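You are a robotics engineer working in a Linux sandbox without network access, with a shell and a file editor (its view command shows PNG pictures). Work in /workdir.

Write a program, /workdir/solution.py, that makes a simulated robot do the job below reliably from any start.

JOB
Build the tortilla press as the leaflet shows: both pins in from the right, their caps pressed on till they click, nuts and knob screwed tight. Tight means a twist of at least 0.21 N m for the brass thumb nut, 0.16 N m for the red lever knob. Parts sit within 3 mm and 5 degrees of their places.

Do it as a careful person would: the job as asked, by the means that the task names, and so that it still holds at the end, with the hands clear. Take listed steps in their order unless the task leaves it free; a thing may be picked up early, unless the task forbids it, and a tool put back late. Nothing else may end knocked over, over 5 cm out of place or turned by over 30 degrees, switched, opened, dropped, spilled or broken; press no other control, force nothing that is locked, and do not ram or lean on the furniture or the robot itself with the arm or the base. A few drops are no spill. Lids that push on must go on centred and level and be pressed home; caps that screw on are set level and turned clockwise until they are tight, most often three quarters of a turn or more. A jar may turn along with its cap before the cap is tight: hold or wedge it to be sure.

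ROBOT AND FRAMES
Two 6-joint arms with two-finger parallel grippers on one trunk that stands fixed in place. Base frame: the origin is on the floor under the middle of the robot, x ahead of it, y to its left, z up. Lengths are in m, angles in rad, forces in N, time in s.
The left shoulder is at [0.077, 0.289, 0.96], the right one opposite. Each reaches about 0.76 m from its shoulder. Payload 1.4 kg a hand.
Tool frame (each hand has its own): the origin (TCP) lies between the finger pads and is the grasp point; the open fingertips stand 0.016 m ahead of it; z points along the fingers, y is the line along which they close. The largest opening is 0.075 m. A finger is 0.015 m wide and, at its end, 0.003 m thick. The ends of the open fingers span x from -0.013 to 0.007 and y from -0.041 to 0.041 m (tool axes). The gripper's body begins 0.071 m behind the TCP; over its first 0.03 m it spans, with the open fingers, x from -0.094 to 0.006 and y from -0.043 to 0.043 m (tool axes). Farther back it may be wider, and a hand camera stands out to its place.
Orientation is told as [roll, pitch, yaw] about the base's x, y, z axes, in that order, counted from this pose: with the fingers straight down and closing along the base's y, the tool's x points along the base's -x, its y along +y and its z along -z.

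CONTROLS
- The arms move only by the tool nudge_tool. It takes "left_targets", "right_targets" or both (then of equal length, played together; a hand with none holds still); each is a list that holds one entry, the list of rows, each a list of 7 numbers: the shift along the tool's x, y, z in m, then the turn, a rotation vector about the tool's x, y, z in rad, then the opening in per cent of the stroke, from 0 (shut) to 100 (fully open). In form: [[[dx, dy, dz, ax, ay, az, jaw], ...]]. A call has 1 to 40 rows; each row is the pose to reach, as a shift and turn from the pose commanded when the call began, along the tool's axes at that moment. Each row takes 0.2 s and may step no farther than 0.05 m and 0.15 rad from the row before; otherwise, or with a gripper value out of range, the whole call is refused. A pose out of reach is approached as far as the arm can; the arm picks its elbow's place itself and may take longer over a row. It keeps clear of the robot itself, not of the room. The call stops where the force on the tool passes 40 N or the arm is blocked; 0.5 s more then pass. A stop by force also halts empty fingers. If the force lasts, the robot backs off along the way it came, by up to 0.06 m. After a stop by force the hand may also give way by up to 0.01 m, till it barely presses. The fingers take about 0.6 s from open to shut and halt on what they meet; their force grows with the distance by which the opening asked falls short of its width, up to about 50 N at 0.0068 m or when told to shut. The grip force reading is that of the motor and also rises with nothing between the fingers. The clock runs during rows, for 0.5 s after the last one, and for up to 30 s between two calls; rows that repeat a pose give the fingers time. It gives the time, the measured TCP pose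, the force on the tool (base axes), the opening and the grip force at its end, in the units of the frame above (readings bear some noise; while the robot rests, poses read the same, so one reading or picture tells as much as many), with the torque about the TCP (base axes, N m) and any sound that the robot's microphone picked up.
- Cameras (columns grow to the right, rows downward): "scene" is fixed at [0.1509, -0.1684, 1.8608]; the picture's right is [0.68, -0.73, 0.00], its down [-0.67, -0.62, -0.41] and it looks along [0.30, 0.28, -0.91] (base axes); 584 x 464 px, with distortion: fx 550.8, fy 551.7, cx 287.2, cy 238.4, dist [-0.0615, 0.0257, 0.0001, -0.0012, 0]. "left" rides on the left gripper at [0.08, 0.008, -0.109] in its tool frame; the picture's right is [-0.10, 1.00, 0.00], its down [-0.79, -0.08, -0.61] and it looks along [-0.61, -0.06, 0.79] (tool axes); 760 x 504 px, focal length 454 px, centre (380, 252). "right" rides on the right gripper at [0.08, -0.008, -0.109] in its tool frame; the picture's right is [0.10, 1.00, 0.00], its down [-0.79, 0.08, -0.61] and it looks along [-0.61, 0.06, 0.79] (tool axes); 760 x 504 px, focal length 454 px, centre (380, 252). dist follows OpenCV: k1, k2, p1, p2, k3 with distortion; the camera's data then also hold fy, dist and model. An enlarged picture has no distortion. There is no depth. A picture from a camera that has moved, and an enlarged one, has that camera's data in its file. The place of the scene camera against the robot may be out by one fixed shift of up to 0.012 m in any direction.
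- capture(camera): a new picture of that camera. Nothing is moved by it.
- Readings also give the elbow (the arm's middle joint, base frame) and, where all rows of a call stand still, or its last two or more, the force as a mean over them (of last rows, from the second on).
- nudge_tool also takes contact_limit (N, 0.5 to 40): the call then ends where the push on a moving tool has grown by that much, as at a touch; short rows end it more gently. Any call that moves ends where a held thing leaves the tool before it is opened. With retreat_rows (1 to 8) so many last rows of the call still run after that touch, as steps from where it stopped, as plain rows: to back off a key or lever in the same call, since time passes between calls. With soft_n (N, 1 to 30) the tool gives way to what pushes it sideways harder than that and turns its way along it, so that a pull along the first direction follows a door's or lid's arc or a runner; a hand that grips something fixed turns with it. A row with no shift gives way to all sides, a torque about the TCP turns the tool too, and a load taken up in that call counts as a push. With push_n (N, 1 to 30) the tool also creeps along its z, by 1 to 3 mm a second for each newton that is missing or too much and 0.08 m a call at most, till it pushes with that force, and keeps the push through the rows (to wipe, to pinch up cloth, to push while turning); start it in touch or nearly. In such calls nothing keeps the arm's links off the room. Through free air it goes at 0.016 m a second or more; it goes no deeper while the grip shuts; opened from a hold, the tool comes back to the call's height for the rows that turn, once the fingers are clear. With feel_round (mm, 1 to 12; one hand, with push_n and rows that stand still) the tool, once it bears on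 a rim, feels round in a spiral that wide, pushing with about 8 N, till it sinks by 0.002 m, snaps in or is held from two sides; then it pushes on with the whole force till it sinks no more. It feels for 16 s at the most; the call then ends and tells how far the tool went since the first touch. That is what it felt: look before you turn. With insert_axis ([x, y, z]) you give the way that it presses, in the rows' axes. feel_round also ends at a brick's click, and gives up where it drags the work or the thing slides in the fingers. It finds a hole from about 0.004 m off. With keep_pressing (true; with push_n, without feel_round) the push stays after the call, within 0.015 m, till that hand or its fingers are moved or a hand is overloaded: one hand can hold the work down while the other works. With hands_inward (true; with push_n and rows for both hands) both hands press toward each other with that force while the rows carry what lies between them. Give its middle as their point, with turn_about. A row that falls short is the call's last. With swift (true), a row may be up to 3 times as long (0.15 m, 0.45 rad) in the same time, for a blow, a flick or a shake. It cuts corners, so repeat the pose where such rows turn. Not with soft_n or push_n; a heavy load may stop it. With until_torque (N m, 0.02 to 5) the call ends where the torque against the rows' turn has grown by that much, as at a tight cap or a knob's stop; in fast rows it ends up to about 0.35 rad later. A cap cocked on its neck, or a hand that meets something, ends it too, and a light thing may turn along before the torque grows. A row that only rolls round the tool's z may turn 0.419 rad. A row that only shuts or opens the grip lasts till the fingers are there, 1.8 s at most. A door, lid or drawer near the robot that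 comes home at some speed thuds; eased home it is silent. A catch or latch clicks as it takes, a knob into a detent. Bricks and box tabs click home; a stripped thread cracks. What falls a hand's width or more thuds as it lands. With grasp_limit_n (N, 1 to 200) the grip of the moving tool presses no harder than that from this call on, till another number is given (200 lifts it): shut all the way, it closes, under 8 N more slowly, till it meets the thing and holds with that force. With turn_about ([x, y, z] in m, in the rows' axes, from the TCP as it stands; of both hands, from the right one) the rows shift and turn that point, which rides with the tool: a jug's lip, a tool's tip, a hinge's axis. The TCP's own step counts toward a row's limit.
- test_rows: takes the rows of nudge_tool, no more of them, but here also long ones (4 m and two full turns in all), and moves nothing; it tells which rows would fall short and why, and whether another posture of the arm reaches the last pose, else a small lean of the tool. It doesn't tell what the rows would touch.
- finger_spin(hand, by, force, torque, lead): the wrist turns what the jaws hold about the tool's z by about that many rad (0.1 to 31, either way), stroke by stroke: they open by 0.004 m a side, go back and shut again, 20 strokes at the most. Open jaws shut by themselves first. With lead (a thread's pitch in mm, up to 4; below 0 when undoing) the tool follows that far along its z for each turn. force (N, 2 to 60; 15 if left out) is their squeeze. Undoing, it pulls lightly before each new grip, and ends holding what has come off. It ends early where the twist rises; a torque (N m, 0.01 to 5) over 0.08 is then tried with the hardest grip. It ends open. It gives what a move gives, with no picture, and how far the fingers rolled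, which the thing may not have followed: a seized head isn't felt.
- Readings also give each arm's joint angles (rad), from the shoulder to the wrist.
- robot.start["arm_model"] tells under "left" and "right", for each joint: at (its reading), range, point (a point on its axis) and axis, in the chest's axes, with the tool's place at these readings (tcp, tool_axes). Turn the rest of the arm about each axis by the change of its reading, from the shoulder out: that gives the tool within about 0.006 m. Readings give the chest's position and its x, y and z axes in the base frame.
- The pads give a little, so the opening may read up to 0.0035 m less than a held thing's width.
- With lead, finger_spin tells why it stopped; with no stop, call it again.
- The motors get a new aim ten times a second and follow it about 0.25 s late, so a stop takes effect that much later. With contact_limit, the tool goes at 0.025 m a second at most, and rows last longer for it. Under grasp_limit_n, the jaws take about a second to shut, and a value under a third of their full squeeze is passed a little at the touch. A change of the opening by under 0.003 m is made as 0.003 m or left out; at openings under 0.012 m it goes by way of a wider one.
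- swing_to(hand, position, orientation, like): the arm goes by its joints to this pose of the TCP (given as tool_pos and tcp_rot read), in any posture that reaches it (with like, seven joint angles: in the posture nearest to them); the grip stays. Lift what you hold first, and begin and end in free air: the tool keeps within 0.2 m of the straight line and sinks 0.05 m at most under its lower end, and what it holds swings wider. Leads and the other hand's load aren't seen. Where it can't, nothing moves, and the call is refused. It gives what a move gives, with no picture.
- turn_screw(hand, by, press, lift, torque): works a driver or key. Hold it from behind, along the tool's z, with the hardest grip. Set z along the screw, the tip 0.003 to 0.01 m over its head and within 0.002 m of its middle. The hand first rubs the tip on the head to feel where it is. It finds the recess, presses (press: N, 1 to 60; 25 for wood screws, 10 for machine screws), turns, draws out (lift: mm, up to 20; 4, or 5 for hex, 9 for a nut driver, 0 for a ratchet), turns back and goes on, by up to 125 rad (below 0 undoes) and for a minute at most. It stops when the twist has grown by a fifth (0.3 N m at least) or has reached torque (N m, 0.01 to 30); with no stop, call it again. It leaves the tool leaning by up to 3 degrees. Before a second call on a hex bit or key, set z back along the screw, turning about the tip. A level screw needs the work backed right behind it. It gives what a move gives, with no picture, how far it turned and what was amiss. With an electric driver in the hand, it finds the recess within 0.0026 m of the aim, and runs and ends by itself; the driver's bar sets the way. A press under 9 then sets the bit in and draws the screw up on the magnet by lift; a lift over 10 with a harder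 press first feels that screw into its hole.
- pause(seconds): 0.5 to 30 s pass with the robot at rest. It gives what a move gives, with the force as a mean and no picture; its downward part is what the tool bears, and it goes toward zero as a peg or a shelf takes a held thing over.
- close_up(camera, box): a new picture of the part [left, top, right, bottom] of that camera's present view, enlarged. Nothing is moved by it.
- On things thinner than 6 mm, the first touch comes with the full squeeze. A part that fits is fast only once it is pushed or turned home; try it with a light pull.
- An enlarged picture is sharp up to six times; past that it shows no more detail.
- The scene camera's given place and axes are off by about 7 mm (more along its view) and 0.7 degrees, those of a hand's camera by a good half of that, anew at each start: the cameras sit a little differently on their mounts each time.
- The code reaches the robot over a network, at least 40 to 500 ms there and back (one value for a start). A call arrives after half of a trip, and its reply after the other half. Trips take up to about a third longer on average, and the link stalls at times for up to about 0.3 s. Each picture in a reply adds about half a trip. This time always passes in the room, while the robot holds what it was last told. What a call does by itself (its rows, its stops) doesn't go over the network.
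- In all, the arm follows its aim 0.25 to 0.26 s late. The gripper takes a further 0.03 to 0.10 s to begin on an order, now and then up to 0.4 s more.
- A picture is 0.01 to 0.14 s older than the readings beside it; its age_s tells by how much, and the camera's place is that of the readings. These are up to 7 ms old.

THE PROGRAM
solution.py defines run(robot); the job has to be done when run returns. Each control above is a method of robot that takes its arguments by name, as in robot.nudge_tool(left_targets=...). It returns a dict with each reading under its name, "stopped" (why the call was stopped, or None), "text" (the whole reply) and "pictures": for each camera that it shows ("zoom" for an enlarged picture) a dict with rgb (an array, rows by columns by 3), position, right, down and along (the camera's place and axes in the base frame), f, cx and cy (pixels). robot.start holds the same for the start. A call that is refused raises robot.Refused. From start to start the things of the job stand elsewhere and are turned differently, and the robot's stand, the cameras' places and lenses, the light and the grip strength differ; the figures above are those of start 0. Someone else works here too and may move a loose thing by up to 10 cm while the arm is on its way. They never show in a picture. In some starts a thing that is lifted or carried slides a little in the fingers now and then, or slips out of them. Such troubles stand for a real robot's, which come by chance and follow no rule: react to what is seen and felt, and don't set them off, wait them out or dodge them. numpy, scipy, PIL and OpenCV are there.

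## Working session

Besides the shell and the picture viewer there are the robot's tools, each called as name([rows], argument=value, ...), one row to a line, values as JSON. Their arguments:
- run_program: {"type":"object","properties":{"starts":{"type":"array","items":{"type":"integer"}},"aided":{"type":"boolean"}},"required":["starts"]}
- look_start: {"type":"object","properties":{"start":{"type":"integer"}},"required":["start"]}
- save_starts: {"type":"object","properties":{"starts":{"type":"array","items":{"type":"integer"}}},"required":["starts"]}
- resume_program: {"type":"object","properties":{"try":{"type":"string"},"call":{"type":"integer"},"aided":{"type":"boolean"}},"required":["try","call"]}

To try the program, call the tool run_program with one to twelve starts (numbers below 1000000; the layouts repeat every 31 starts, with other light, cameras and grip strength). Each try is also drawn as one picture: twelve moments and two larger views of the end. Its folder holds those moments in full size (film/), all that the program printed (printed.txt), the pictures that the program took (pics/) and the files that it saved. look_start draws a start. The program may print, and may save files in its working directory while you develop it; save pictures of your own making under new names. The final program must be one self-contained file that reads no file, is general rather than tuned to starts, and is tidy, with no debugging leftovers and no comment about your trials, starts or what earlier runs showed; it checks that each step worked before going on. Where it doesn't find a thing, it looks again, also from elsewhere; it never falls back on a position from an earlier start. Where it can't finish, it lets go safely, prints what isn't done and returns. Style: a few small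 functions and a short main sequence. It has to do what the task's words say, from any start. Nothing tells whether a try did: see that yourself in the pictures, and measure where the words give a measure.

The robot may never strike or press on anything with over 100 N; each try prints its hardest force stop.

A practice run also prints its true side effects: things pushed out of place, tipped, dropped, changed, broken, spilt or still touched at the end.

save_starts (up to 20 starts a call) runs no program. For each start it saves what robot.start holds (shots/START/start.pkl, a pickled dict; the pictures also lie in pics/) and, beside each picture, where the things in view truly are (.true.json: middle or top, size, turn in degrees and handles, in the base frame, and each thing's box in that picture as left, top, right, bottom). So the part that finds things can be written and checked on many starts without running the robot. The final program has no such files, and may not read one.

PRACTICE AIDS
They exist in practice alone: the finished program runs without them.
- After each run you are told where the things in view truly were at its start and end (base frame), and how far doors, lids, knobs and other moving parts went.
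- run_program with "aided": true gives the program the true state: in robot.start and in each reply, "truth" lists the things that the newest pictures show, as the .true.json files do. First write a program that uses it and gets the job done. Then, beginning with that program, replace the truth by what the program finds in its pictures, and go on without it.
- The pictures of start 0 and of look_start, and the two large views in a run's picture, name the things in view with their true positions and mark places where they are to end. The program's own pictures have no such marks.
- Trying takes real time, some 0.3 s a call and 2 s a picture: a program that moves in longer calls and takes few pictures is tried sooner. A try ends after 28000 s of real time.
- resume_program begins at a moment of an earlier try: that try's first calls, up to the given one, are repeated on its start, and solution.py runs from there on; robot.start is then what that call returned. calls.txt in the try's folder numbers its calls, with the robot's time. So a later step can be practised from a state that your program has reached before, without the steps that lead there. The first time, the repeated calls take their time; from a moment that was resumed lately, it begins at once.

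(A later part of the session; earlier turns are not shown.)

```bash
cd /workdir && cat src/j_hand.py
```

```text
# ---------------------------------------------------------------- picking up and putting down

def underside(kind, T):
    return place(T, kind.shape.corners)[:, 2].min()


def table_station(cell, arm, part, T, *ignored):
    """The station for picking a part up from a pose, or putting it down there."""
    chocks = .0035 * (part.kind is CAP and part.cradled and T is part.pose)
    floor = underside(part.kind, T) + max(chocks, .001)
    return Station(arm, part.kind, [pose(.03 * Z) @ T, T], cell.obstacles(part, *ignored), floor)


def spot_under(part):
    """The point of the table under a part, and how far round it the table is known to be level."""
    return np.r_[place(part.pose, part.kind.centre)[:2], underside(part.kind, part.pose)], part.kind.shape.radius


def on_table(part):
    return bool(not part.cradled and underside(part.kind, part.pose) < BOARD + .01)


def resting_places(cell, part, *ignored):
    """Free poses in which the part can be put down for a while, each with an extra cost."""
    kind, plate, solids = part.kind, cell.parts["plate"], cell.obstacles(part, *ignored)
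    points = [point for point, size in cell.spots + [spot_under(part)] * on_table(part) if size > .6 * kind.shape.radius]
    if kind.shape.radius > .09 and not kind.is_round:
        points = [point + [x, y, 0] for point in points for x, y in product((0, -.04), (0, -.035, .035))]
    if plate in cell.built and kind is not LEVER:
        points += [place(plate.pose, [x, y, .022]) for x, y in product((-.045, -.012, .04), (-.052, .052))]
        points += [place(plate.pose, [x, 0, .0398]) for x in (-.056, -.04) if kind not in (LONG_PIN, SHORT_PIN)]
    if cell.parts["fork"] not in cell.built and kind.shape.radius < .04:
        points += [place(cell.base.pose, [-.108, y, .0303]) for y in (-.03, 0, .03)]
    for point, rest in product(points, part.rests):
        upright = abs(rest[2, 2]) > .9
        rest = pose(point - place(rest, kind.centre) * [1, 1, 0]) @ rest
        for k in range(1 if upright and kind.is_round else 12):
            T = spin(Z, k * np.pi / 6 + np.arctan2(*cell.base.pose[1::-1, 0]), point) @ rest
            cloud = place(T, kind.shape.skin) + MM * Z
            need = np.minimum(.7 * (cloud[:, 2] - point[2]), .007)
            if all((shape.distance(place(inv(P), cloud)) > need).all() for shape, P in nearby(solids, cloud)):
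                yield 0 if upright else 2, T


def plan_fetch(cell, part, goals, *ignored):
    """The legs of the cheapest way to a goal, by up to two resting places, as if some parts were not there."""
    def both_arms(T):
        return [table_station(cell, arm, part, T, *ignored) for arm in cell.arms]

    def legs(starts, ends):
        return [[start, end] for start in starts for end in ends if start.arm is end.arm]

    starts = both_arms(part.pose)
    plans = [(0, [leg]) for leg in legs(starts, goals)]
    if best_plan(plans)[0] > 7 and len(goals) <= 2:
        rests = [(cost + 1, both_arms(T)) for cost, T in resting_places(cell, part, *ignored)]
        plans += [(cost, pair) for cost, rest in rests for pair in product(legs(starts, rest), legs(rest, goals))]
        if not best_plan(plans)[1]:
            outs = [(cost, rest, leg) for cost, rest in rests for leg in legs(starts, rest) if best_plan([(0, [leg])])[1]]
            ins = [(cost, rest, leg) for cost, rest in rests for leg in legs(rest, goals) if best_plan([(0, [leg])])[1]]
            plans = [(a + b, [first, middle, last]) for (a, out, first), (b, back, last) in product(outs[:40], ins[:40])
                     for middle in legs(out, back)]
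    return best_plan(plans)[1]


def take_hold(cell, arm, part, grasp, like):
    """Closes the fingers on a part, steering by the hand's camera."""
    hold = like @ grasp.tool
    park(cell, arm.partner)
    travel(cell, arm, joints_for(arm.side, part.pose @ hold @ BACK), grasp.opening)
    arm.grasp = grasp
    for back in (.018, 0):
        if part not in look(cell, arm, part):
            raise Trouble(f"the {part.name} is not where it was")
        if back:
            arm.settle(part.pose @ hold @ pose(-back * Z), 1.5 * MM)
    for raised in range(part.cradled and part.kind is CAP, 4):
        arm.settle(pose(raised * .0015 * Z) @ part.pose @ hold, 1.2 * MM)
        off = twist(inv(arm.pose) @ part.pose @ hold) * [1, 0, 1, 0, 1, 0]
        arm.grasp = Grasp(hold @ inv(pose(off[:3], off[3:])), grasp.width)
        arm.grip(0)
        excess = arm.width - grasp.width + .001
        if abs(excess) < .0025:
            return
        arm.grip(grasp.opening)
        if excess < 0:
            break
    if excess < .003 - grasp.width and not part.parent:
        part.lose(mistaken=True)
    raise Trouble(f"the fingers missed the {part.name}")


def take_over(arm, part):
    """From now on the part goes with the hand that has closed on it."""
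    part.attach(arm, arm.pose @ inv(arm.grasp.tool))
    part.doubt([1, .3, 1], [1, 2, 1], arm.pose @ PADS)
    arm.held = part


def pick_up(cell, part, station, g):
    arm, kind = station.arm, part.kind
    take_hold(cell, arm, part, station.grasps[g], kind.likes[station.best_like(g)])
    if part.cradled:
        cell.cradles.append((CRADLES[kind], part.pose))
    elif on_table(part) and abs(part.pose[2, 2]) > .995:
        cell.spots.append(spot_under(part))
    take_over(arm, part)
    part.cradled, arm.carrying = False, True
    start = arm.pose
    arm.move(pose(.012 * Z) @ start, .006)
    if arm.pose[2, 3] < start[2, 3] + .004:
        let_go(cell, arm)
        raise Trouble(f"the {part.name} is stuck")
    arm.move(pose(.035 * Z) @ start, .01)
    check_load(arm)


def see_load(cell, arm):
    """Looks at how the held part sits in the fingers."""
    return look(cell, arm, arm.held)


def as_held(station):
    """The same station for the grasp that the hand now has, which may be less roomy than the one planned."""
    arm, part = station.arm, station.arm.held
    return Station(arm, part.kind, station.poses, station.solids, station.floor,
                   [Grasp(inv(part.local), arm.grasp.width, play=.008)], station.force, .004, station.extra)


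def carry(cell, station):
    """Takes the held part to the first pose of a station, and gives the like turn of the part that suits it."""
    arm, part = station.arm, station.arm.held
    see_load(cell, arm)
    station = as_held(station)
    like = station.best_like(0)
    if like is None:
        raise Trouble(f"the {part.name} sits badly in the fingers")
    travel(cell, arm, station.q[0, like, 0])
    return part.kind.likes[like]


def let_go(cell, arm, mate=None):
    """Takes all load off the fingers, opens them and draws back."""
    part, arm.carrying = arm.held, False
    with suppress(Trouble):
        arm.follow([arm.joints])
    if part:
        part.attach(mate, part.pose, part_spread(part.kind, part.pose, 1, 1.5))
    opening, arm.held, arm.braced, arm.grasp = arm.grasp.opening, None, None, None
    arm.grip(opening)
    with suppress(FellShort):
        arm.move(arm.pose @ BACK, .012)


def put_down(cell, station):
    arm, part = station.arm, station.arm.held
    T = station.poses[-1] @ carry(cell, station)
    see_load(cell, arm)
    arm.settle(pose(.008 * Z) @ T @ inv(part.local), 1.5 * MM)
    for depth in np.arange(9) * .003:
        arm.move(pose(-depth * Z) @ T @ inv(part.local), .004)
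        if underside(part.kind, part.pose) - underside(part.kind, T) + depth > .0018:
            let_go(cell, arm)
            return part.doubt(2, 3)
    arm.move(pose(.05 * Z) @ arm.pose)
    raise Trouble(f"the {part.name} finds nothing to rest on")


def places_aside(cell, arms, part, passage=()):
    """The stations for putting a part down clear of a passage."""
    stations = []
    for cost, T in resting_places(cell, part):
        gap = gap_between(passage, [(part.kind.shape, T)]) if passage else 1
        for arm in arms if gap > .008 else ():
            stations.append(table_station(cell, arm, part, T))
            stations[-1].extra = cost + 5 * norm(T[:2, 3] - cell.origin[:2]) + 200 * max(.02 - gap, 0)
    return stations


def set_aside(cell, arm):
    """Puts the held part down wherever the grip that the hand has allows it."""
    legs = best_station([as_held(station) for station in places_aside(cell, [arm], arm.held)])
    if not legs:
        raise Trouble(f"there is no place to put the {arm.held.name} down")
    park(cell, arm.partner)
    put_down(cell, legs[0][0][0])


def swept(part, legs):
    """The solids of a part and of the hand round it, all along the stations of a plan."""
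    for station, g in ((station, g) for leg, g in legs for station in leg):
        yield from ((part.kind.shape, T) for T in station.poses)
        yield from (solid for q in station.q[g, station.best_like(g)] for solid in arm_solids(station.arm.side, q, .04)[:4])


def plan_aside(cell, part):
    return plan_fetch(cell, part, places_aside(cell, cell.arms, part, cell.passage))


def make_room(cell, part, poses, plan):
    """Puts aside the loose parts that stand in the way of a part or a plan for it. If there were none, gives the plan."""
    loose = {other: [(other.kind.shape, other.pose)] for other in cell.parts.values()
             if other.known and not other.parent and other not in (cell.base, part)}
    blocking = [other for other in loose if gap_between([(part.kind.shape, T) for T in poses], loose[other]) < .005]
    perched = [other for other in loose if other in blocking or underside(other.kind, other.pose) > BOARD + .015]
    for ignored in dict.fromkeys(map(tuple, (blocking, perched, loose))):
        if legs := plan(*ignored):
            break
    else:
        raise Trouble(f"no grasp brings the {part.name} to its place")
    cell.passage += swept(part, legs)
    blocking = [other for other in ignored if gap_between(list(swept(part, legs)), loose[other]) < .02]
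    for other in blocking:
        put_down(cell, fetch(cell, other, partial(plan_aside, cell, other)))
    return None if blocking else legs


def fetch(cell, part, plan):
    """Takes a part up for the last leg of a plan, which is made anew after each leg; gives the station where that ends."""
    for _ in range(5):
        locate(cell, part)
        if legs := plan():
            (start, end), g = legs[0]
            pick_up(cell, part, start, g)
            if len(legs) == 1:
                return end
            put_down(cell, end)
        elif legs is not None:
            break
    raise Trouble(f"the {part.name} could not be brought to another place")
```

```bash
cd /workdir && cat src/k_join.py
```

```text
# ---------------------------------------------------------------- joining the parts

class Seat:
    """The place of a part on its mate, with the most force that it may take to get it there."""

    def __init__(self, part, mate, local, force, short=0.):
        self.part, self.mate, self.local, self.force = part, mate, local @ pose(short * Z), force
        self.entry = part.kind.entry - short

    def short(self, height):
        return Seat(self.part, self.mate, self.local, self.force, height)

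    def pose(self, height=0.):
        return self.mate.pose @ self.local @ pose(height * Z)

    def tool(self, height, aside=(0, 0)):
        return self.pose(height) @ pose([*aside, 0]) @ inv(self.part.local)

    def lead(self):
        """The held part's leading point, in the tool's axes."""
        return place(self.part.local, self.part.kind.lead)

    def offset(self):
        """Where the part's leading point is, counted from where it belongs."""
        return place(inv(self.pose()) @ self.part.pose, self.part.kind.lead) - self.part.kind.lead

    def match(self):
        """Gives the seat that like turn about its axis which the part has."""
        kind, T = self.part.kind, inv(self.pose()) @ self.part.pose
        roll, step = np.arctan2(T[1, 0], T[0, 0]), 2 * np.pi / len(kind.likes)
        self.local = self.local @ spin(Z, roll if kind.is_round else round(roll / step) * step)

    def doubt(self, view=None, solids=()):
        """How far across the seat the leading point may be off: as it is, or after a picture from a view."""
        things, axes = (self.part, self.mate), frame(place(self.part.pose, self.part.kind.lead), *self.pose()[:3, 1:3].T)
        rates = np.concatenate([adjoint(inv(axes)) @ thing.rates() for thing in things])
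        cov = rates @ self.part.belief.cov @ rates.T + np.tile(spread(3, 1), (2, 2))
        for thing, rows in zip(things, np.split(np.eye(12), 2)) if view else ():
            edges, rows = Edges(view, thing.kind.shape, thing.pose, solids), adjoint(inv(thing.pose) @ axes) @ rows
            info, _ = edges.evidence(edges.trust * (norm(place(thing.pose, edges.at) - axes[:3, 3]) < .1), edges.trust)
            cov = cov @ inv(np.eye(12) + rows.T @ info @ rows @ cov)
        apart = np.eye(2, 12) - np.eye(2, 12, 6)
        return np.sqrt(np.linalg.eigvalsh(apart @ cov @ apart.T)[1])

    def holds(self, height, play=.004):
        """Whether the part sits squarely in its seat, at most this far from home."""
        if not (self.part.known and self.mate.known):
            return False
        self.match()
        T, kind, above = inv(self.pose()) @ self.part.pose, self.part.kind, self.offset()[2]
        aside = place(T, np.maximum(kind.lead, [-1, -1, -above])) - kind.lead
        return -.004 < above < height and norm(aside[:2]) < play and norm(twist(T)[3:]) < (9 if kind.is_round else 4) * DEG

    def entered(self):
        return self.holds(self.entry - .004)

    def push(self, force):
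        return wrench(place(self.part.pose, self.part.kind.centre), -force * self.pose()[:3, 2])

    def way(self, height):
        """The part's poses from a height to home; a cap needs room to be pressed beyond."""
        return [self.pose(h) for h in np.linspace(height, -.002 * (self.part.kind is CAP), 3 + int(height / .07))]

    def stations(self, cell, arms, height, grasps=None, *ignored):
        """The stations for taking the part home from a height, as if some other parts were not there."""
        solids = cell.obstacles(self.part, *ignored)
        return [Station(arm, self.part.kind, self.way(height), solids, BOARD + .003, grasps, self.force) for arm in arms]


def watch(cell, arm, seat):
    """Looks with the free hand's camera at the held part and its mate, from where that tells the most."""
    watcher, part = arm.partner, seat.part
    focus = place(part.pose, part.kind.lead)
    sweeps = [solid for h in (0, seat.entry / 2) for solid in arm_solids(arm.side, joints_for(arm.side, seat.tool(h)), .075)]
    if watcher.grasp or not aim_camera(cell, watcher, viewpoints(watcher, focus, .3),
                                       lambda view, solids: -8 * np.log(seat.doubt(view, solids)), sweeps):
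        return []
    return look(cell, watcher, part, focus=focus)


def approach(cell, arm, seat, gap, aside=(0, 0)):
    T = seat.tool(seat.entry + gap, aside)
    if clearance(arm, joints_for(arm.side, T), arm.width, cell.obstacles()).min() < -.004:
        raise Trouble(f"the {seat.part.name} sits badly in the fingers")
    arm.settle(T, MM, seat.lead())


def align(cell, arm, seat, views):
    """Lines the held part up with its seat, as seen from its own hand and from so many other sides or more."""
    seen, misses = see_load(cell, arm), 0
    for count in range(views + 2):
        if count >= views + misses and seat.doubt() < .0007:
            break
        shown = watch(cell, arm, seat)
        seen, misses = seen + shown, misses + bool(shown and seat.part not in shown)
        if seat.part in seen and set(seen) & set(cell.built):
            approach(cell, arm, seat, .007)
    if misses > 1 or seat.part not in seen or not (set(seen) & set(cell.built) or arm.partner.braced):
        raise Trouble(f"the {seat.part.name} and the press do not show as expected")


def shove(arm, seat, height, force, aside=(0, 0)):
    """Pushes the held part toward a height over its seat. A hand that braces the mate pushes back."""
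    goal, brace = seat.tool(height, aside), arm.partner
    if brace.braced:
        brace.follow([brace.target], push=-seat.push(force))
    arm.follow([joints_for(arm.side, goal)], push=seat.push(force))


def ease_off(arm, seat, force):
    """Takes the push off both hands by turns, so that it never bears on the press."""
    for force in np.arange(force - 4, -4, -4).clip(0):
        for hand, way in ((arm, 1), (arm.partner, -1)):
            hand.follow([hand.joints], push=seat.push(way * force))


def drive(arm, seat, aside=(0, 0)):
    """Pushes the held part toward home in short steps, harder where it sticks; tells whether it got there."""
    force, free, braced = 0, arm.torque, arm.partner.braced
    while (height := seat.offset()[2]) > .0008:
        entering = height > seat.entry - .004
        if height > seat.entry - .03 and not force:
            arm.steer(seat.tool(height, aside), seat.lead(), .8)
        step = min(height + .001, .003 if entering else .006)
        shove(arm, seat, height - step, force, aside)
        check_load(arm, .1)
        if entering and norm(arm.torque - free) > .3:
            break
        if height - seat.offset()[2] > .3 * step:
            force = max(force - 1, 0)
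        elif force < (7 if braced else 2 if entering else seat.force):
            force += 1 + force // 3
        else:
            break
    if braced:
        ease_off(arm, seat, force + 1)
    return seat.offset()[2] < .0025


def peck(cell, arm, seat):
    """Tries to get the held part into its seat, a little to the side where it does not go in at once."""
    for count, aside in enumerate(np.r_[np.zeros((2, 2)), place(spin(Z, np.arange(8) * 2.4), .0015 * X)[:, :2]]):
        align(cell, arm, seat, 1 if count else 2)
        approach(cell, arm, seat, .004, aside)
        drive(arm, seat, aside)
        cell.base.doubt([.7, .7, 0], [0, 0, .3])
        check_load(arm, .5)
        see_load(cell, arm)
        if seat.offset()[2] < .002 or seat.offset()[2] < seat.entry - .004 and drive(arm, seat, aside):
            return
        arm.move(seat.tool(seat.entry + .007), .008)
        check_load(arm, .5)
    raise Trouble(f"the {seat.part.name} does not go into its place")


def bring(cell, seat, arms):
    """Clears the way to a seat and brings the part before it; gives the arm that holds it."""
    def plan(*ignored):
        return plan_fetch(cell, seat.part, seat.stations(cell, arms, seat.entry + .02, None, *ignored), *ignored)

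    goal = fetch(cell, seat.part, lambda: make_room(cell, seat.part, seat.way(seat.entry + .02), plan))
    seat.local = seat.local @ carry(cell, goal)
    return goal.arm


def place_part(cell, seat, arms=None):
    arm = bring(cell, seat, arms or cell.arms)
    peck(cell, arm, seat)
    let_go(cell, arm, seat.mate)


def plan_regrasp(cell, seat, arms, *ignored):
    """How to grip a part that sticks in its seat, so that the hand can get it home; a pin by its head."""
    seat.match()
    grasps = HEAD_GRASPS if seat.part.kind is LONG_PIN else None
    stations = seat.stations(cell, arms, max(seat.offset()[2], 0), grasps, *ignored)
    for station in stations if seat.part.kind.torque else ():
        station.favour_long_strokes()
    return best_station(stations)


def room_to_regrasp(cell, seat, arms):
    return make_room(cell, seat.part, [seat.part.pose], partial(plan_regrasp, cell, seat, arms))


def regrasp(cell, seat, arms):
    """Grips a part in its seat, after making room if both hands are free; gives the arm that does."""
    legs = not any(arm.grasp for arm in cell.arms) and room_to_regrasp(cell, seat, arms) or plan_regrasp(cell, seat, arms)
    if not legs:
        raise Trouble(f"the {seat.part.name} is out of reach")
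    ((station,), g), = legs
    take_hold(cell, station.arm, seat.part, station.grasps[g], seat.part.kind.likes[station.best_like(g)])
    return station.arm


def push_home(cell, arm, pin):
    """Pushes a pin lightly by its head, so that the head is sure to bear on its mate, and lets go."""
    for force in (2, 4):
        arm.follow([arm.joints], push=pin.push(force))
    let_go(cell, arm, pin.mate)
    pin.part.doubt([0, 0, 3], 0, pin.part.pose)


def fit_pin(cell, seat):
    """The long pin is carried by its shaft, where it balances, and gripped anew for the second half of its way."""
    arm = cell.left_of_press().partner
    if not seat.entered():
        place_part(cell, seat.short(.085 * (seat.part.kind is LONG_PIN)), [arm])
    if seat.offset()[2] > .002:
        regrasp(cell, seat, [arm])
        take_over(arm, seat.part)
        see_load(cell, arm)
        drive(arm, seat)
        push_home(cell, arm, seat)


def snap(cell, arm, seat):
    """Presses the cap on ever harder till it clicks; if it does not, takes it off the pin and starts again."""
    for _ in range(3):
        if not seat.entered():
            peck(cell, arm, seat.short(.005))
        force = 0
        while force < seat.force + 6 and cell.clicks() == cell.caps():
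            force += 3
            shove(arm, seat, seat.offset()[2] - MM, force)
        ease_off(arm, seat, force)
        if cell.clicks() > cell.caps():
            return
        arm.move(seat.tool(seat.entry + .007), .008)
        check_load(arm)
    raise Trouble(f"the {seat.part.name} does not click")


def press_cap(cell, seat, pin):
    """One hand brings the cap while the other holds the pin by its head and, in the end, pushes that home."""
    arm = cell.left_of_press()
    if arm.tries:
        pin.part.doubt([0, 0, 3 * arm.tries], 0, pin.part.pose)
        inspect(cell, pin.part, pin.part.pose[:3, 3])
        fit_pin(cell, pin)
    pin = Seat(pin.part, pin.mate, pin.local, seat.force)
    if seat.entered():
        take_over(regrasp(cell, seat, [arm]), seat.part)
    else:
        room_to_regrasp(cell, pin, [arm.partner])
        align(cell, bring(cell, seat, [arm]), seat, 2)
    brace = regrasp(cell, pin, [arm.partner])
    brace.braced = pin.part
    snap(cell, arm, seat)
    let_go(cell, arm, seat.mate)
    push_home(cell, brace, pin)
    pin.part.local = pin.local


def fit_cap(cell, seat):
    """The click tells that the cap is fast."""
    if cell.clicks() == cell.caps():
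        press_cap(cell, seat, cell.seats[seat.mate])
    seat.part.attach(seat.mate, seat.pose(), spread(.3, .5))
    seat.mate.doubt([0, 0, 2], 0, seat.mate.pose)


def free_turn(cell, arm, seat, way):
    """How far the hand can turn round a part in its seat, from where it first gripped it."""
    angles = way * np.arange(72) * .05
    q = joints_for(arm.side, seat.part.pose @ spin(Z, angles) @ arm.grasp.tool)
    gaps = clearance(arm, q, arm.grasp.width + .008, cell.obstacles(seat.part) + arm.partner.solids()).min(1)
    free = (room(q - arm.errors[0]) > .13) & (gaps > min(gaps[0], 0) - .0015)
    return angles[np.argmin(np.r_[free[1:], False])]


def circling(arm, part, first, last, step, sunk=0.):
    """The joint angles that take the hand round a part from one angle to another."""
    poses = spin(Z, np.linspace(first, last, 20))
    poses[:, 2, 3] = np.linspace(0, -sunk, 20)
    return eased(joints_for(arm.side, part.pose @ poses @ arm.grasp.tool), step)[0]


def go_back(cell, arm, part, angle, goal):
    """Opens the fingers a little and turns them round the part."""
    look(cell, arm, part)
    arm.follow(circling(arm, part, angle, goal, .04), arm.grasp.width + .008)


def stroke(arm, seat, angle, turn):
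    """Turns the part clockwise with a light push, and gives the twist that this takes in the end."""
    part, height = seat.part, max(seat.offset()[2], 0)
    sunk = min(turn * PITCH / (2 * np.pi), height)
    arm.follow(circling(arm, part, angle, angle - turn, .025, sunk)[1:], push=seat.push(2), rest=3)
    astray = norm(arm.force) > 25 or arm.miss(tool_pose(arm.side, arm.target)) > .012
    if astray or abs(arm.width - arm.grasp.width + .001) > .004:
        raise Trouble(f"the fingers have lost the {part.name}")
    part.attach(seat.mate, seat.pose(height - sunk), spread([.3, .3, 1.2], .3))
    seat.mate.doubt([.3, .3, 0], [0, 0, .3])
    return (arm.torque + np.cross((arm.pose - part.pose)[:3, 3], arm.force)) @ seat.pose()[:3, 2]


def tighten(cell, arm, seat, angle, twists, pace):
    """Turns stroke by stroke, in short ones once the twist rises, till that is well above what the part needs."""
    part, need, widest = seat.part, seat.part.kind.torque, 0
    for count in range(400):
        rise = twists - np.clip(np.median(twists[:12]), .06, .1)
        if count and rise[-1] > need + .11 or count > 9 and rise[-10:].mean() > need + .03:
            return angle
        first, last = (free_turn(cell, arm, seat, way) for way in (1, -1))
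        widest = max(widest, first - last)
        if first - last < max(.1, widest / 4):
            raise Trouble(f"there is no room to turn the {part.name}")
        if angle < last + min(.25, (first - last) / 2) or not count and len(twists) > 1:
            go_back(cell, arm, part, angle, first)
            arm.grip(0)
            angle = first
        slack = max(seat.offset()[2] - .0025, 0) * 2 * np.pi / PITCH
        step = .04 if rise[-2:].max() > need else .06 if rise[-2:].max() > .07 else pace
        turn = max(min(slack + step, angle - last), .03)
        twists.append(stroke(arm, seat, angle, turn))
        angle -= turn
    raise Trouble(f"the {part.name} does not get tight")


def centre_lever(cell, seat):
    """Swings the lever by its knob to the middle of its play."""
    knob, lever = seat.part, seat.mate
    for _ in range(6):
        lever.doubt(0, [0, 0, 1.5], lever.pose)
        inspect(cell, knob)
        aside = (inv(cell.base.pose) @ knob.pose)[1, 3]
        if abs(aside) < .002:
            return
        arm = regrasp(cell, seat, cell.arms)
        swing = spin(Z, -aside / seat.local[0, 3], lever.pose[:3, 3])
        goal = swing @ arm.pose
        for gain in (0, .8, .6):
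            arm.steer(goal, .01 * Z, gain)
            arm.move(goal)
        lever.local = inv(lever.parent.pose) @ swing @ lever.pose
        let_go(cell, arm)
    raise Trouble("the lever stays off the middle")


def screw_on(cell, seat):
    """Sets a part on its thread and tightens it, then tries its tightness with a new grip."""
    if not seat.entered():
        place_part(cell, seat.short(THREAD))
        seat.part.doubt([0, 0, 2], 0)
    arm, angle, twists = regrasp(cell, seat, cell.arms), 0, [0]
    for pace in (.25, .1):
        angle = tighten(cell, arm, seat, angle, twists, pace)
    go_back(cell, arm, seat.part, angle, 0)
    let_go(cell, arm)
    if seat.part.kind is KNOB:
        centre_lever(cell, seat)
```

```bash
cd /workdir && cat src/i_find.py src/l_main.py
```

```text
# ---------------------------------------------------------------- finding the parts

LEVELS = {.006: "base", .034: "base", .054: "plate", .072: "plate", .094: "block", .12: "lever"}


def strike_out(picture, part):
    kind = part.kind
    fit = Fit(picture, kind.shape, part.pose, part_spread(kind, part.pose, 5, 2), picture.blockers)
    picture.blank([(kind.shape, fit.pose if fit.good else part.pose)], 1)


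def rated(picture, part, T):
    """How well a picture shows a part near a pose, and the pose that it shows."""
    kind = part.kind
    for tilt in (10, 4) if part.strayed or kind is NUT else (5,) if kind in (BLOCK, LEVER, KNOB, PLATE) else (2,):
        fit = Fit(picture, kind.shape, T, part_spread(kind, T, 4, [tilt, tilt, 2]), picture.blockers)
        T = fit.pose
    if fit.hidden:
        return 0, T
    paint = picture.paint_score(picture.project(place(fit.edges.seen, kind.core)), kind.paint)
    return (fit.merit + .25 * paint) * min(1, fit.edges.shown / .8) ** .5, T


def sighting(pictures, part, allowed, levels=(BOARD,), possible=lambda T: True):
    """The rating and pose of the best match for a part that rests on one of some levels."""
    rests = part.rests[:1] if part.cradled else part.rests
    matches = [rated(picture, part, T) for picture, rest, level in product(pictures, rests, levels)
               for T in candidates(picture, part.kind, pose((level - .002) * Z) @ rest, allowed)]
    return max((match for match in matches if possible(match[1])), key=lambda match: match[0], default=(0, None))


def found_at(part, T):
    part.attach(None, T, part_spread(part.kind, T, 7, [5, 5, 4]))
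    part.sure = False


def zone(cell, part, middle, reach):
    """Tells which points lie within reach of a middle, but for the part's twin and places where it was seen by mistake."""
    twins = [twin.middle for twin in cell.parts.values() if twin.kind is part.kind and twin.known and not twin.parent]
    shunned = np.reshape(part.not_at + twins, (-1, 3))[:, :2]
    return lambda xy: (abs(xy - middle[:2]) < reach).all(1) & (norm(xy[:, None] - shunned) > .025).all(1)


def search(cell, pictures, parts):
    """Looks for parts on the table, the largest first, and tells whether it found them all."""
    for picture, part in product(pictures, cell.parts.values()):
        if part.known:
            strike_out(picture, part)
    for part in parts:
        rating, T = sighting(pictures, part, zone(cell, part, cell.origin - .03 * X, [.22, .62]))
        if rating > .62:
            found_at(part, T)
            for picture in pictures:
                strike_out(picture, part)
    return all(part.known for part in parts)


def search_press(cell, pictures, part):
    """Looks for a part that has fallen on the press or against it."""
    levels = [TABLE + level for level, name in LEVELS.items() if cell.parts[name] in cell.built]
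    for picture in pictures:
        picture.explain(cell.things())
    rating, T = sighting(pictures, part, zone(cell, part, cell.origin, .16), levels,
                         lambda T: abs(gap_between([(part.kind.shape, T)], cell.things())) < .008)
    if rating > .66:
        found_at(part, T)
    return part.known


def hunt(cell, part, near):
    """Looks for a part round a point, then on the press and all over the table, with either hand."""
    grid = [cell.origin[:2] + offset for offset in product((-.12, .05), np.arange(-.45, .5, .15))]
    for count, spot in enumerate([near[:2], near[:2]] + sorted(grid, key=lambda spot: norm(spot - near[:2]))):
        spot = spot + RANDOM.uniform(-.03, .03, 2)
        arm = min(cell.arms, key=lambda arm: norm(spot - SHOULDER[arm.side][:2]) + 9 * bool(arm.held))
        if search(cell, sweep(cell, arm, *spot), [part]):
            return
        on_press = part.strayed and cell.base.known and count % 3 == 1
        if on_press and search_press(cell, sweep(cell, arm, *cell.origin[:2]), part):
            return
    part.not_at = []
    raise Trouble(f"the {part.name} was not found")


def survey(cell):
    """Finds the base, then the parts to its left and right."""
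    parts = list(cell.parts.values())
    hunt(cell, cell.base, cell.origin + .05 * X)
    T = frame([*cell.base.pose[:2, 3], TABLE], cell.base.pose[:3, 1], Z)
    cell.base.attach(None, T, part_spread(BASE, T, [15, 15, .3], [.4, .4, 3]))
    cell.origin, cell.base.sure = np.r_[cell.base.middle[:2], TABLE], True
    for arm, side, wanted in zip(cell.arms, (1, -1), (parts[1:4], parts[4:])):
        offsets = [(0, 0), (-.1, .25), (.06, .27)] + [(0, .38)] * (side > 0)
        pictures = [picture for x, y in offsets for picture in sweep(cell, arm, *cell.origin[:2] + [x, side * y])]
        search(cell, pictures, wanted)
        for part in wanted:
            part.last = cell.origin + side * .27 * Y
    for part in parts:
        if not part.known:
            with suppress(Trouble):
                hunt(cell, part, part.last)
    cell.floor = BOARD


def turned_round(part):
    """The part's pose had it lain the other way round."""
    return spin(Z, np.pi, part.middle) @ part.pose


def way_round(cell, arm, picture, part):
    """How much better a picture shows the part as believed than the other way round, by the edges that differ."""
    kind, solids = part.kind, blockers(cell, arm, part)
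    fits = [Fit(picture, kind.shape, T, part_spread(kind, T, 1.5, 2), solids) for T in (part.pose, turned_round(part))]
    if not all(fit.merit for fit in fits):
        return 0
    apart = norm(fits[0].edges.pixels[:, None] - fits[1].edges.pixels) / fits[0].edges.scale.mean()
    differing = [apart.min(1) > .0016, apart.min(0) > .0016]
    return np.subtract(*[((fit.scores - .3) * fit.edges.weights)[own].sum() for fit, own in zip(fits, differing)])


def recheck(cell, arm, picture, part):
    """Takes up another pose for a loose part if the picture shows that one clearly better; tells whether it is far off."""
    kind, before, picture.blockers = part.kind, part.pose, blockers(cell, arm, part)
    level = max(underside(kind, before) - .006 * part.cradled, BOARD)
    rating, T = sighting([picture], part, lambda xy: norm(xy - part.middle[:2]) < .03, [level])
    if rating > max(rated(picture, part, before)[0] + (.12 if kind is CAP else .06), .62):
        found_at(part, T)
    return norm(place(part.pose @ kind.likes, kind.shape.corners) - place(before, kind.shape.corners)).max(1).min() > .012


def inspect(cell, part, focus=None):
    """Looks closely at a part from several sides; tells whether it is where it was believed to be."""
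    arms = sorted((arm for arm in cell.arms if not arm.held), key=lambda arm: norm(part.middle - SHOULDER[arm.side]))
    size, loose = part.kind.shape.radius if focus is None else .02, not part.parent and part is not cell.base
    view, hits, evidence, last = 0 * Z, 0, 0, 4
    for count in range(9):
        if count > last or hits >= 2 and (evidence > 1 or part.sure or not (loose and part.kind.two_ways)):
            break
        arm, point = arms[0], part.middle if focus is None else focus
        park(cell, arm.partner)
        if not aim_camera(cell, arm, viewpoints(arm, point, .17 + 1.2 * size, 1, view),
                          showing(part.kind.shape, part.pose, point, .1 + .4 * size)):
            arms.reverse()
            continue
        view, picture = unit(point - arm.camera.pose[:3, 3]), arm.picture()
        for other in dict.fromkeys([cell.base, part.parent or cell.base]) if part is not cell.base else ():
            track(cell, arm, picture, other)
        if loose and recheck(cell, arm, picture, part):
            hits, evidence, last = 0, 0, max(last, count + 2)
        if loose and part.kind.two_ways and not part.sure:
            if part.kind is CAP and track(cell, arm, picture, part).good:
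                picture = arm.picture(part.middle, .035)
            evidence += way_round(cell, arm, picture, part)
            if evidence < 0:
                evidence = -evidence
                part.attach(None, turned_round(part), part_spread(part.kind, turned_round(part), 4, 4))
        hits += track(cell, arm, picture, part).good
    part.sure = hits >= 2
    return part.sure


def locate(cell, part):
    """Makes sure of where a part lies, and finds it again if it has been pushed, moved or dropped."""
    trusted = part.sure
    for attempt in range(5):
        if not part.known:
            hunt(cell, part, part.last)
        if inspect(cell, part):
            return
        if part is cell.base and attempt < 2:
            part.doubt([25, 25, .3], [.3, .3, 5])
        elif part.parent and not attempt:
            part.doubt(4, 6)
        else:
            part.lose(mistaken=not trusted)
            trusted = False
    raise Trouble(f"the {part.name} could not be made out")
# ---------------------------------------------------------------- the job

def across(x, y, z):
    """The seat of a pin whose head is at this point on the right."""
    return frame(np.array([x, y, z]) * MM, X, -Y)


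def cap_seat(pin):
    return pose((CAP.entry - pin.entry) * Z, np.pi * X)


STEPS = [("plate", "base", pose([0, 0, .0303]), 4, place_part),
         ("long pin", "base", across(95, -85, 42.1), 4, fit_pin),
         ("first cap", "long pin", cap_seat(LONG_PIN), 27, fit_cap),
         ("block", "plate", pose([.0261, 0, .0398]), 20, place_part),
         ("fork", "base", pose([-.11, 0, .0303]), 10, place_part),
         ("first nut", "base", pose([-.11, .068, .0423]), 3, screw_on),
         ("second nut", "base", pose([-.11, -.068, .0423]), 3, screw_on),
         ("lever", "fork", pose([0, 0, .0742]), 4, place_part),
         ("short pin", "fork", across(0, -30, 75.5), 4, fit_pin),
         ("second cap", "short pin", cap_seat(SHORT_PIN), 27, fit_cap),
         ("knob", "lever", pose([.2287, 0, .0121]), 3, screw_on)]


def verify(cell, seat):
    """Looks whether a part has stayed in its place, and from then on counts it as part of the press."""
    part = seat.part
    for built in cell.built[1:]:
        built.doubt(.4, .15)
    if not inspect(cell, part, seat.pose()[:3, 3] if part.kind.is_round else None):
        raise Trouble(f"the {part.name} does not show in its place")
    if not seat.holds(.0025, .004 if part.kind.is_round else .002):
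        raise Trouble(f"the {part.name} is not home")
    info = inv(spread(.7, min(.3, .4 * MM / part.kind.entry / DEG)))
    cell.belief.update(np.eye(len(cell.belief.cov))[part.slot], info, info @ twist(inv(part.local) @ seat.local))
    cell.built.append(part)
    cell.seats[part] = seat


def free_hands(cell, seat):
    for arm in sorted(cell.arms, key=lambda arm: bool(arm.held)):
        with suppress(Trouble):
            check_load(arm)
        if arm.held and not (arm.held is seat.part and seat.entered()):
            set_aside(cell, arm)
        elif arm.grasp:
            let_go(cell, arm, seat.mate)


def do_step(cell, seat, join):
    """Joins a part to the press; after any trouble, frees the hands, finds the press again and starts over."""
    for attempt in range(9):
        cell.passage = []
        for arm in cell.arms:
            arm.tries = attempt
        try:
            if attempt:
                free_hands(cell, seat)
                cell.base.doubt(*PUSH)
                locate(cell, cell.base)
                locate(cell, seat.part)
            join(cell, seat)
            return verify(cell, seat)
        except Exception as trouble:
            print(f"{seat.part.name}: {trouble}")
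    with suppress(Trouble):
        free_hands(cell, seat)
    raise Trouble(f"the {seat.part.name} could not be fitted")


def run(robot):
    cell = Cell(robot)
    try:
        survey(cell)
        for name, mate, local, force, join in STEPS:
            if cell.parts[name] not in cell.built:
                do_step(cell, Seat(cell.parts[name], cell.parts[mate], local, force), join)
    except Exception as trouble:
        print(f"Stopped: {trouble}. Not done:", ", ".join(name for name, *_ in STEPS if cell.parts[name] not in cell.built))
    for arm in cell.arms:
        with suppress(Trouble):
            park(cell, arm)
```

```bash
cd /workdir && cat src/h_cell.py src/g_plan.py
```

```text
# ---------------------------------------------------------------- the work cell: travelling and looking

PATCH = Shape([((-110, -150, -1), (110, 150, 0), 0)], rings=[(2, (0, 0, 0), 70, 1)], grain=100)
PADS = pose(.008 * Z)
PUSH, SLIDE = ([5, 5, .3], [.3, .3, 2]), ([4, .3, 4], [1, 6, 1])
PARTS = [("base", BASE), ("plate", PLATE), ("lever", LEVER), ("block", BLOCK), ("fork", FORK),
         ("long pin", LONG_PIN), ("short pin", SHORT_PIN), ("knob", KNOB), ("first cap", CAP), ("second cap", CAP),
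         ("first nut", NUT), ("second nut", NUT)]


class Cell:
    def __init__(self, robot):
        self.belief = Belief()
        self.arms = left, right = [Arm(robot, side, self.belief) for side in SHOULDER]
        left.partner, right.partner = right, left
        self.parts = {name: Thing(self.belief, name, kind) for name, kind in PARTS}
        self.base, self.finger = self.parts["base"], Thing(self.belief, "finger")
        self.origin = np.array([.42, .12, TABLE])
        self.floor, self.cradles, self.spots, self.passage, self.built = BOARD + .07, [], [], [], [self.base]
        self.seats = {}

    def left_of_press(self):
        return self.arms[int(self.base.pose[1, 1] < 0)]

    def clicks(self):
        return sum(arm.clicks for arm in self.arms)

    def caps(self):
        return sum(part.kind is CAP for part in self.built)

    def things(self, *but):
        return [(part.kind.shape, part.pose) for part in self.parts.values() if part.known and part not in but]

    def obstacles(self, *but):
        """The parts that lie still, the cradles, the robot's trunk and the leaflet's zone behind the press."""
        held = [arm.held for arm in self.arms]
        return self.things(*but, *held) + self.cradles + [(TRUNK, np.eye(4)), (KEEP_OUT, pose(self.origin))]

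    def around(self, arm):
        other = arm.partner
        return self.obstacles() + other.solids() + ([(other.held.kind.shape, other.held.pose)] if other.held else [])


def travel(cell, arm, q, jaw=None):
    """Takes the arm through free air to a posture; closer past things if need be, and anew if it falls short."""
    for care in (1, .5, .3, .2):
        path = route(arm, q, max(jaw or 0, arm.width), cell.around(arm), cell.floor, care)
        if path is not None:
            if arm.adrift:
                arm.anchor()
            arm.trim *= 0
            with suppress(FellShort):
                arm.follow(path, jaw, rest=2)
                return check_load(arm)
    raise Trouble(f"no free way for the {arm.side} arm")


def check_load(arm, share=1.):
    """Allows for a slide of the held part, and notices its loss."""
    part = arm.held
    if part and arm.width < arm.grasp.width - .006:
        arm.held, arm.grasp, arm.carrying = None, None, False
        part.lose()
        raise Trouble(f"the {part.name} slipped out of the fingers")
    if part:
        part.doubt(share * np.array([1.5, .2, 1.5]), share * np.array([.5, 2.5, .5]), arm.pose @ PADS)


def park(cell, arm):
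    home = np.array([.7 * np.sign(SHOULDER[arm.side][1]), -.1, 0, -.3, 0, 0])
    if norm(arm.joints - home) > .2 and not arm.grasp:
        travel(cell, arm, home)


def aim_camera(cell, arm, views, rate, shunned=()):
    """Moves the arm to the best of some views that is free; tells whether there was one."""
    solids, rated = cell.around(arm), []
    for q, camera, merit in views:
        if len(rated) < 70 and (clearance(arm, q, arm.width, [*solids, *shunned], cell.floor, arm.held) > [.025, .06]).all():
            rated.append((merit + rate(View(camera), solids + hand_solids(tool_pose(arm.side, q), arm.width)[1:]), q))
    for _, q in sorted(rated, key=lambda view: -view[0])[:4]:
        if route(arm, q, arm.width, cell.around(arm), cell.floor) is not None:
            travel(cell, arm, q)
            return True
    return False


def blockers(cell, arm, thing):
    return cell.things(thing) + arm.solids()[1:4] + arm.partner.solids()


def rates_seen(arm, thing):
    """How the pose of a thing in the arm's camera changes with what is believed."""
    rates = adjoint(inv(thing.pose)) @ (thing.rates() - arm.camera.rates())
    rates[5] *= not (thing.kind and thing.kind.is_round)
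    return rates


def allow_for_push(cell, picture, part, fit, prior, solids):
    """The fit for a part that has been pushed a little, if that is clearly better."""
    pushed = Fit(picture, part.kind.shape, part.pose, prior + part_spread(part.kind, part.pose, *PUSH), solids)
    if pushed.merit < max(fit.merit + .13, .5) or len(pushed.edges.at) < .9 * len(fit.edges.at):
        return fit
    (cell.base if part in cell.built and part.kind is not LEVER else part).doubt(*PUSH)
    return pushed


def allow_for_slide(picture, part, fit, prior, solids):
    """The fit for a held part that has slid and turned between the pads, if that is clearly better."""
    pads = part.parent.pose @ PADS
    poses = pads @ spin(Y, np.arange(-3, 4) * 12 * DEG) @ inv(pads) @ part.pose
    fits = [Fit(picture, part.kind.shape, T, prior + part_spread(part.kind, T, *SLIDE, pads), solids) for T in poses]
    slid, T = max(zip(fits, poses), key=lambda pair: pair[0].merit)
    if slid.merit < max(fit.merit + .1, .5) or len(slid.edges.at) < .7 * len(fit.edges.at):
        return fit
    part.attach(part.parent, T, part_spread(part.kind, T, *SLIDE, pads) + part_spread(part.kind, T, .5, .5))
    return slid


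def track(cell, arm, picture, thing, shape=None):
    """Fits a thing to the arm's newest picture and, if it fits, learns from it."""
    picture.camera, rates = arm.camera.pose, rates_seen(arm, thing)
    solids, prior = [] if shape else blockers(cell, arm, thing), rates @ cell.belief.cov @ rates.T
    fit = Fit(picture, shape or thing.kind.shape, thing.pose, prior, solids)
    if thing.parent in cell.arms:
        if thing.kind and not fit.hidden and fit.merit < .45:
            fit = allow_for_slide(picture, thing, fit, prior, solids)
    elif 0 < fit.merit < .5 and len(fit.edges.at) > (100 if thing.parent else 50):
        fit = allow_for_push(cell, picture, thing, fit, prior, solids)
    if fit.good and thing.kind is KNOB and not thing.sure:
        stem = place(fit.pose, KNOB_STEM)
        stem = picture.project(place(inv(picture.camera), stem[unhidden(stem, picture.camera[:3, 3], solids)]))
        fit.good = len(stem) < 8 or picture.paint_score(stem, RED) > .4
    if fit.good:
        cell.belief.update(rates_seen(arm, thing), *fit.evidence())
    picture.camera = arm.camera.pose
    return fit


def look(cell, arm, *parts, focus=None):
    """Takes a picture and tells which parts of the press, and of those given, it shows (or hides) as expected."""
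    picture = arm.picture(focus)
    fits = {part: track(cell, arm, picture, part) for part in dict.fromkeys([*cell.built, *parts])}
    return [part for part, fit in fits.items() if fit.good or fit.hidden and part in parts]


def wide_look(cell, arm):
    """A whole picture, from which the camera's place on the hand and the arm's errors are learnt first."""
    picture = arm.picture()
    for s in BOTH if arm.width > .06 and not arm.held else ():
        cell.finger.attach(arm, arm.pose @ pose(s * arm.width / 2 * Y), spread(.3, .1))
        track(cell, arm, picture, cell.finger, FINGER_EDGES[s])
    if cell.base.known:
        track(cell, arm, picture, cell.base)
    picture.blank(arm.solids()[1:4], 20)
    picture.blank(arm.partner.solids(), 1)
    return picture


def sweep(cell, arm, x, y):
    """A whole picture of the table round a point, if the arm can take one."""
    focus = np.array([x, y, BOARD])
    with suppress(Trouble):
        park(cell, arm.partner)
        if aim_camera(cell, arm, viewpoints(arm, focus, .36, 4), showing(PATCH, pose(focus), focus, .17)):
            return [wide_look(cell, arm)]
    return []

# ---------------------------------------------------------------- planning

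KEEP_OUT = Shape(hulls=[[(x, y, z) for y in (-250, 250) for x, z in ((155, 0), (250, 290), (400, 290), (400, 0))]])
TRUNK = Shape([((-300, -450, 0), (170, 450, 865), 0), ((-300, -60, 0), (10, 60, 1500), 0)],
              [(2, (60, 300 * s, 850), 250, 85, 0) for s in BOTH], grain=200)
SWEEP = np.array([.5, .5, .35, .25, .2, .15])
BACK = pose(-.045 * Z)


def nearby(solids, points):
    low, high = points.min(0) - .05, points.max(0) + .05
    boxes = [place(T, shape.corners) for shape, T in solids]
    return [solid for solid, box in zip(solids, boxes) if (box.min(0) < high).all() and (box.max(0) > low).all()]


def gap_between(solids, others):
    cloud = np.concatenate([place(T, shape.skin) for shape, T in solids])
    return min((shape.distance(place(inv(T), cloud)).min() for shape, T in nearby(others, cloud)), default=.05)


def clearance(arm, q, width, solids, floor=BOARD, load=None):
    """For each posture, how far the arm with its load stays from the solids and from the floor, beyond its errors."""
    chain = links(arm.side, np.atleast_2d(q))
    cloud = np.concatenate([place(T, shape.skin) for shape, T in hand_solids(np.eye(4), width)])
    margins = np.clip(.08 * norm(cloud * [1, 0, 1] - [0, 0, .01]), .0015, .015)
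    if load:
        cloud = np.r_[cloud, place(load.local, load.kind.shape.skin[::1 + len(load.kind.shape.skin) // 300])]
    points = np.concatenate([place(chain[5] @ TOOL, cloud)] + [place(chain[j], LIMBS[j].skin) for j in (2, 3)], axis=1)
    gaps, heights = np.full(points.shape[:2], .06), points[..., 2] - floor
    for shape, T in nearby(solids, points.reshape(-1, 3)):
        box = place(T, shape.corners)
        near = ((points > box.min(0) - .05) & (points < box.max(0) + .05)).all(-1)
        gaps[near] = np.minimum(gaps[near], shape.distance(place(inv(T), points[near])))
    margins = np.r_[margins, np.zeros(len(cloud) - len(margins)), np.full(points.shape[1] - len(cloud), .01)]
    return (np.array([gaps, heights]) - margins).min(2).T


def detours(arm, q):
    """Postures by way of which the arm might leave this one."""
    T = tool_pose(arm.side, q)
    inward = unit((SHOULDER[arm.side] - T[:3, 3]) * [1, 1, 0])
    shifts = [up * Z + back * inward for up, back in product((.04, .1, .18), (0, .08, .18))] + [-.06 * T[:3, 2]]
    ways = np.r_[joints_for(arm.side, np.array([pose(shift) @ T for shift in shifts])), [[q[0], 0, -.2, -.4, 0, q[5]]],
                 q + RANDOM.normal([0, -.25, -.1, -.1, 0, 0], .2, (25, 6))]
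    return ways[room(ways - arm.errors[0]) > .12]


def eased(corners, step):
    """Joint angles at most about a step apart along the corners, gentle at both ends, and how far each has come."""
    lengths = np.r_[0, np.cumsum(norm(np.diff(corners, axis=0) * SWEEP))]
    far = (1 - np.cos(np.linspace(0, np.pi, int(lengths[-1] / step * 1.5) + 4))) / 2 * lengths[-1]
    return np.array([np.interp(far, lengths, column) for column in np.transpose(corners)]).T, far


def lowered(arm, corners, gaps):
    """The path along the corners, let down as far as it stays well clear, so that a load cannot fall far."""
    path, far = eased(corners, .03)
    tools, drops, free = tool_pose(arm.side, path), np.zeros(len(path)), np.arange(1, len(path) - 1)
    while len(free):
        q = joints_for(arm.side, pose(-(drops.max() + .02) * Z) @ tools[free])
        free = free[(gaps(q) > [.025, .045]).all(1) & (room(q - arm.errors[0]) > .2)]
        drops[free] += .02
    tools[:, 2, 3] -= (drops + .8 * abs(far - far[:, None])).min(1)
    return joints_for(arm.side, tools)


def route(arm, goal, width, solids, floor, care=1.):
    """A short path of joint angles that keeps clear of everything, or None. Near its ends it may keep less clear.
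    With full care, a load stays over the table."""
    def gaps(q):
        return clearance(arm, q, width, solids, floor, arm.held)

    def need(end, far):
        return np.minimum(gaps(end) - .002 + care * np.outer(far, [.1, .35]), care * np.array([.018, .07]))

    @cache
    def free(a, b):
        path, far = eased([a, b], .03)
        least = np.minimum(need(a, far), need(b, far[-1] - far))
        return all((gaps(path[k::3]) > least[k::3]).all() for k in (1, 2, 0))

    def ways_from(end):
        ways = detours(arm, end)
        if arm.held and care == 1:
            ways = ways[tool_pose(arm.side, ways)[:, 0, 3] > min(arm.pose[0, 3], tool_pose(arm.side, goal)[0, 3]) - .02]
        return map(tuple, [end, *ways[(gaps(ways) > need(end, norm((ways - end) * SWEEP))).all(1)]])

    tracks = product([tuple(arm.joints)], ways_from(arm.joints), ways_from(goal), [tuple(goal)])
    for corners in sorted(tracks, key=lambda corners: norm(np.diff(corners, axis=0) * SWEEP).sum()):
        if free(*corners[:2]) and free(*corners[2:]) and free(*corners[1:3]):
            return (lowered(arm, corners, gaps) if arm.held else eased(corners, .045)[0])[1:]


class Station:
    """What it costs an arm to have a part along some poses, for each grasp and each like turn of the part.
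    After failed tries, chance has a say and tighter grasps are allowed."""

    def __init__(self, arm, kind, poses, solids, floor, grasps=None, force=0., slack=0., extra=0.):
        self.arm, self.poses, self.solids, self.floor, self.grasps = arm, poses, solids, floor, grasps or kind.grasps
        slack += .0005 * max(arm.tries - 2, 0)
        self.force, self.slack, self.extra = force, slack, extra
        hands = np.array([grasp.tool for grasp in self.grasps])[:, None, None]
        tools = np.array(poses) @ kind.likes[:, None] @ hands
        tools = np.concatenate([tools, tools[:, :, -1:] @ BACK], axis=2)
        self.q = joints_for(arm.side, tools)
        free = room(self.q - arm.errors[0]).min(-1)
        lowest = place(tools[:, :, -2], np.r_[PALM.corners[:8], LENS.corners[:8]])[..., 2].min(-1)
        self.cost = np.where((free > .12 - 8 * slack) & (lowest > floor + .008 - slack), 1, np.inf) * (
            .15 / np.maximum(free - .08, .01) + .5 * (1 + tools[:, :, -2, 2, 2]) + .05 * abs(self.q[:, :, -2, 5]))
        self.cost += 1.5 * (place(tools[:, :, -2], TIP * Z)[..., 2] < BOARD + .003)
        if force:
            push = wrench(poses[-1][:3, 3], force * poses[-1][:3, 2])
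            give = joint_twists(arm.side, self.q[:, :, -2]) @ push / STIFFNESS
            self.cost += np.where(room(self.q[:, :, -2] - arm.errors[0] - give) > .1, 6 * norm(give), np.inf)
        self.cost += .7 * min(arm.tries, 2) * RANDOM.random((len(self.grasps), 1))
        self.checked = np.zeros(self.cost.shape, bool)

    def favour_long_strokes(self):
        for g, like in np.argwhere(self.cost < np.inf):
            self.clear(g, like)
        steps = np.cumprod([np.roll(self.cost, k, axis=1) < np.inf for k in range(ROUND)], axis=0).sum(0)
        self.cost = self.cost / 4 + 25 / np.clip(steps - .7, .3, 8)

    def clear(self, g, like):
        if not self.checked[g, like]:
            q, grasp = self.q[g, like], self.grasps[g]
            self.checked[g, like] = True
            gap = np.r_[clearance(self.arm, np.r_[q, [(q[-1] + q[-2]) / 2]], grasp.opening, self.solids, self.floor),
                        clearance(self.arm, q[-2], grasp.width, self.solids, self.floor)]
            T = tool_pose(self.arm.side, q[-2])
            blind = not unhidden(T[None, :3, 3], place(T, MOUNT[self.arm.side][:3, 3]), self.solids)[0]
            self.cost[g, like] += np.inf if gap.min() < -self.slack else 2 * blind + np.exp(-gap[:, 0].min() / .002)
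        return self.cost[g, like] < np.inf

    def best_like(self, g):
        return next((like for like in np.argsort(self.cost[g]) if self.cost[g, like] < np.inf and self.clear(g, like)), None)


def cheapest_grasp(*stations):
    """The cost and number of the grasp that looks best at all the stations."""
    costs = sum(station.cost.min(1) + station.extra for station in stations) + [grasp.cost for grasp in stations[0].grasps]
    return costs.min(), costs.argmin()


def best_plan(plans):
    """A plan is an extra cost and some legs, a leg the stations that one grasp has to serve. Gives the price of the
    cheapest plan that is free of collisions, and its legs, each with the number of its grasp."""
    def price(plan):
        return plan[0] + sum(cheapest_grasp(*leg)[0] for leg in plan[1])

    prices = np.array([price(plan) for plan in plans] + [np.inf])
    while prices.min() < np.inf:
        k = prices.argmin()
        legs = [(leg, cheapest_grasp(*leg)[1]) for leg in plans[k][1]]
        if (price(plans[k]) <= prices[k] and all(station.best_like(g) is not None for leg, g in legs for station in leg)
                and price(plans[k]) <= prices[k]):
            return prices[k], legs
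        prices[k] = price(plans[k])
    return np.inf, []


def best_station(stations):
    return best_plan([(0, [[station]]) for station in stations])[1]


def viewpoints(arm, focus, distance, steep=0., across=0 * Z):
    """Postures that look at a point from about that far, with their cameras and merits, the promising ones mostly first."""
    count = 6000
    toward = unit(RANDOM.normal(size=(count, 3)))
    toward[:, 2] = -abs(toward[:, 2])
    far = distance * RANDOM.uniform(.75, 1.7, count)
    cameras = frame(focus - toward * far[:, None], RANDOM.normal(size=(count, 3)), toward) @ pose(turn=-.22 * X)
    q = joints_for(arm.side, cameras @ inv(arm.camera.local))
    merit = steep * -toward[:, 2] - 3 * (toward @ across) ** 2
    merit -= abs(far / distance - 1) + .5 * norm((q - arm.joints) * SWEEP)
    keep = np.flatnonzero((room(q - arm.errors[0]) > .2) & (toward[:, 2] < -.25))
    keep = keep[np.argsort(RANDOM.normal(-merit[keep], .5))]
    return zip(q[keep], cameras[keep], merit[keep])


def showing(shape, T, focus, reach):
    """Rates a view by how much of a shape it shows near a point."""
    def rate(view, solids):
        near = [norm(place(T, at) - focus) < reach for at in (Edges(view, shape, T, solids).at, shape.at)]
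        return 5 * np.sqrt(near[0].sum() / (near[1].sum() + 1))
    return rate
```

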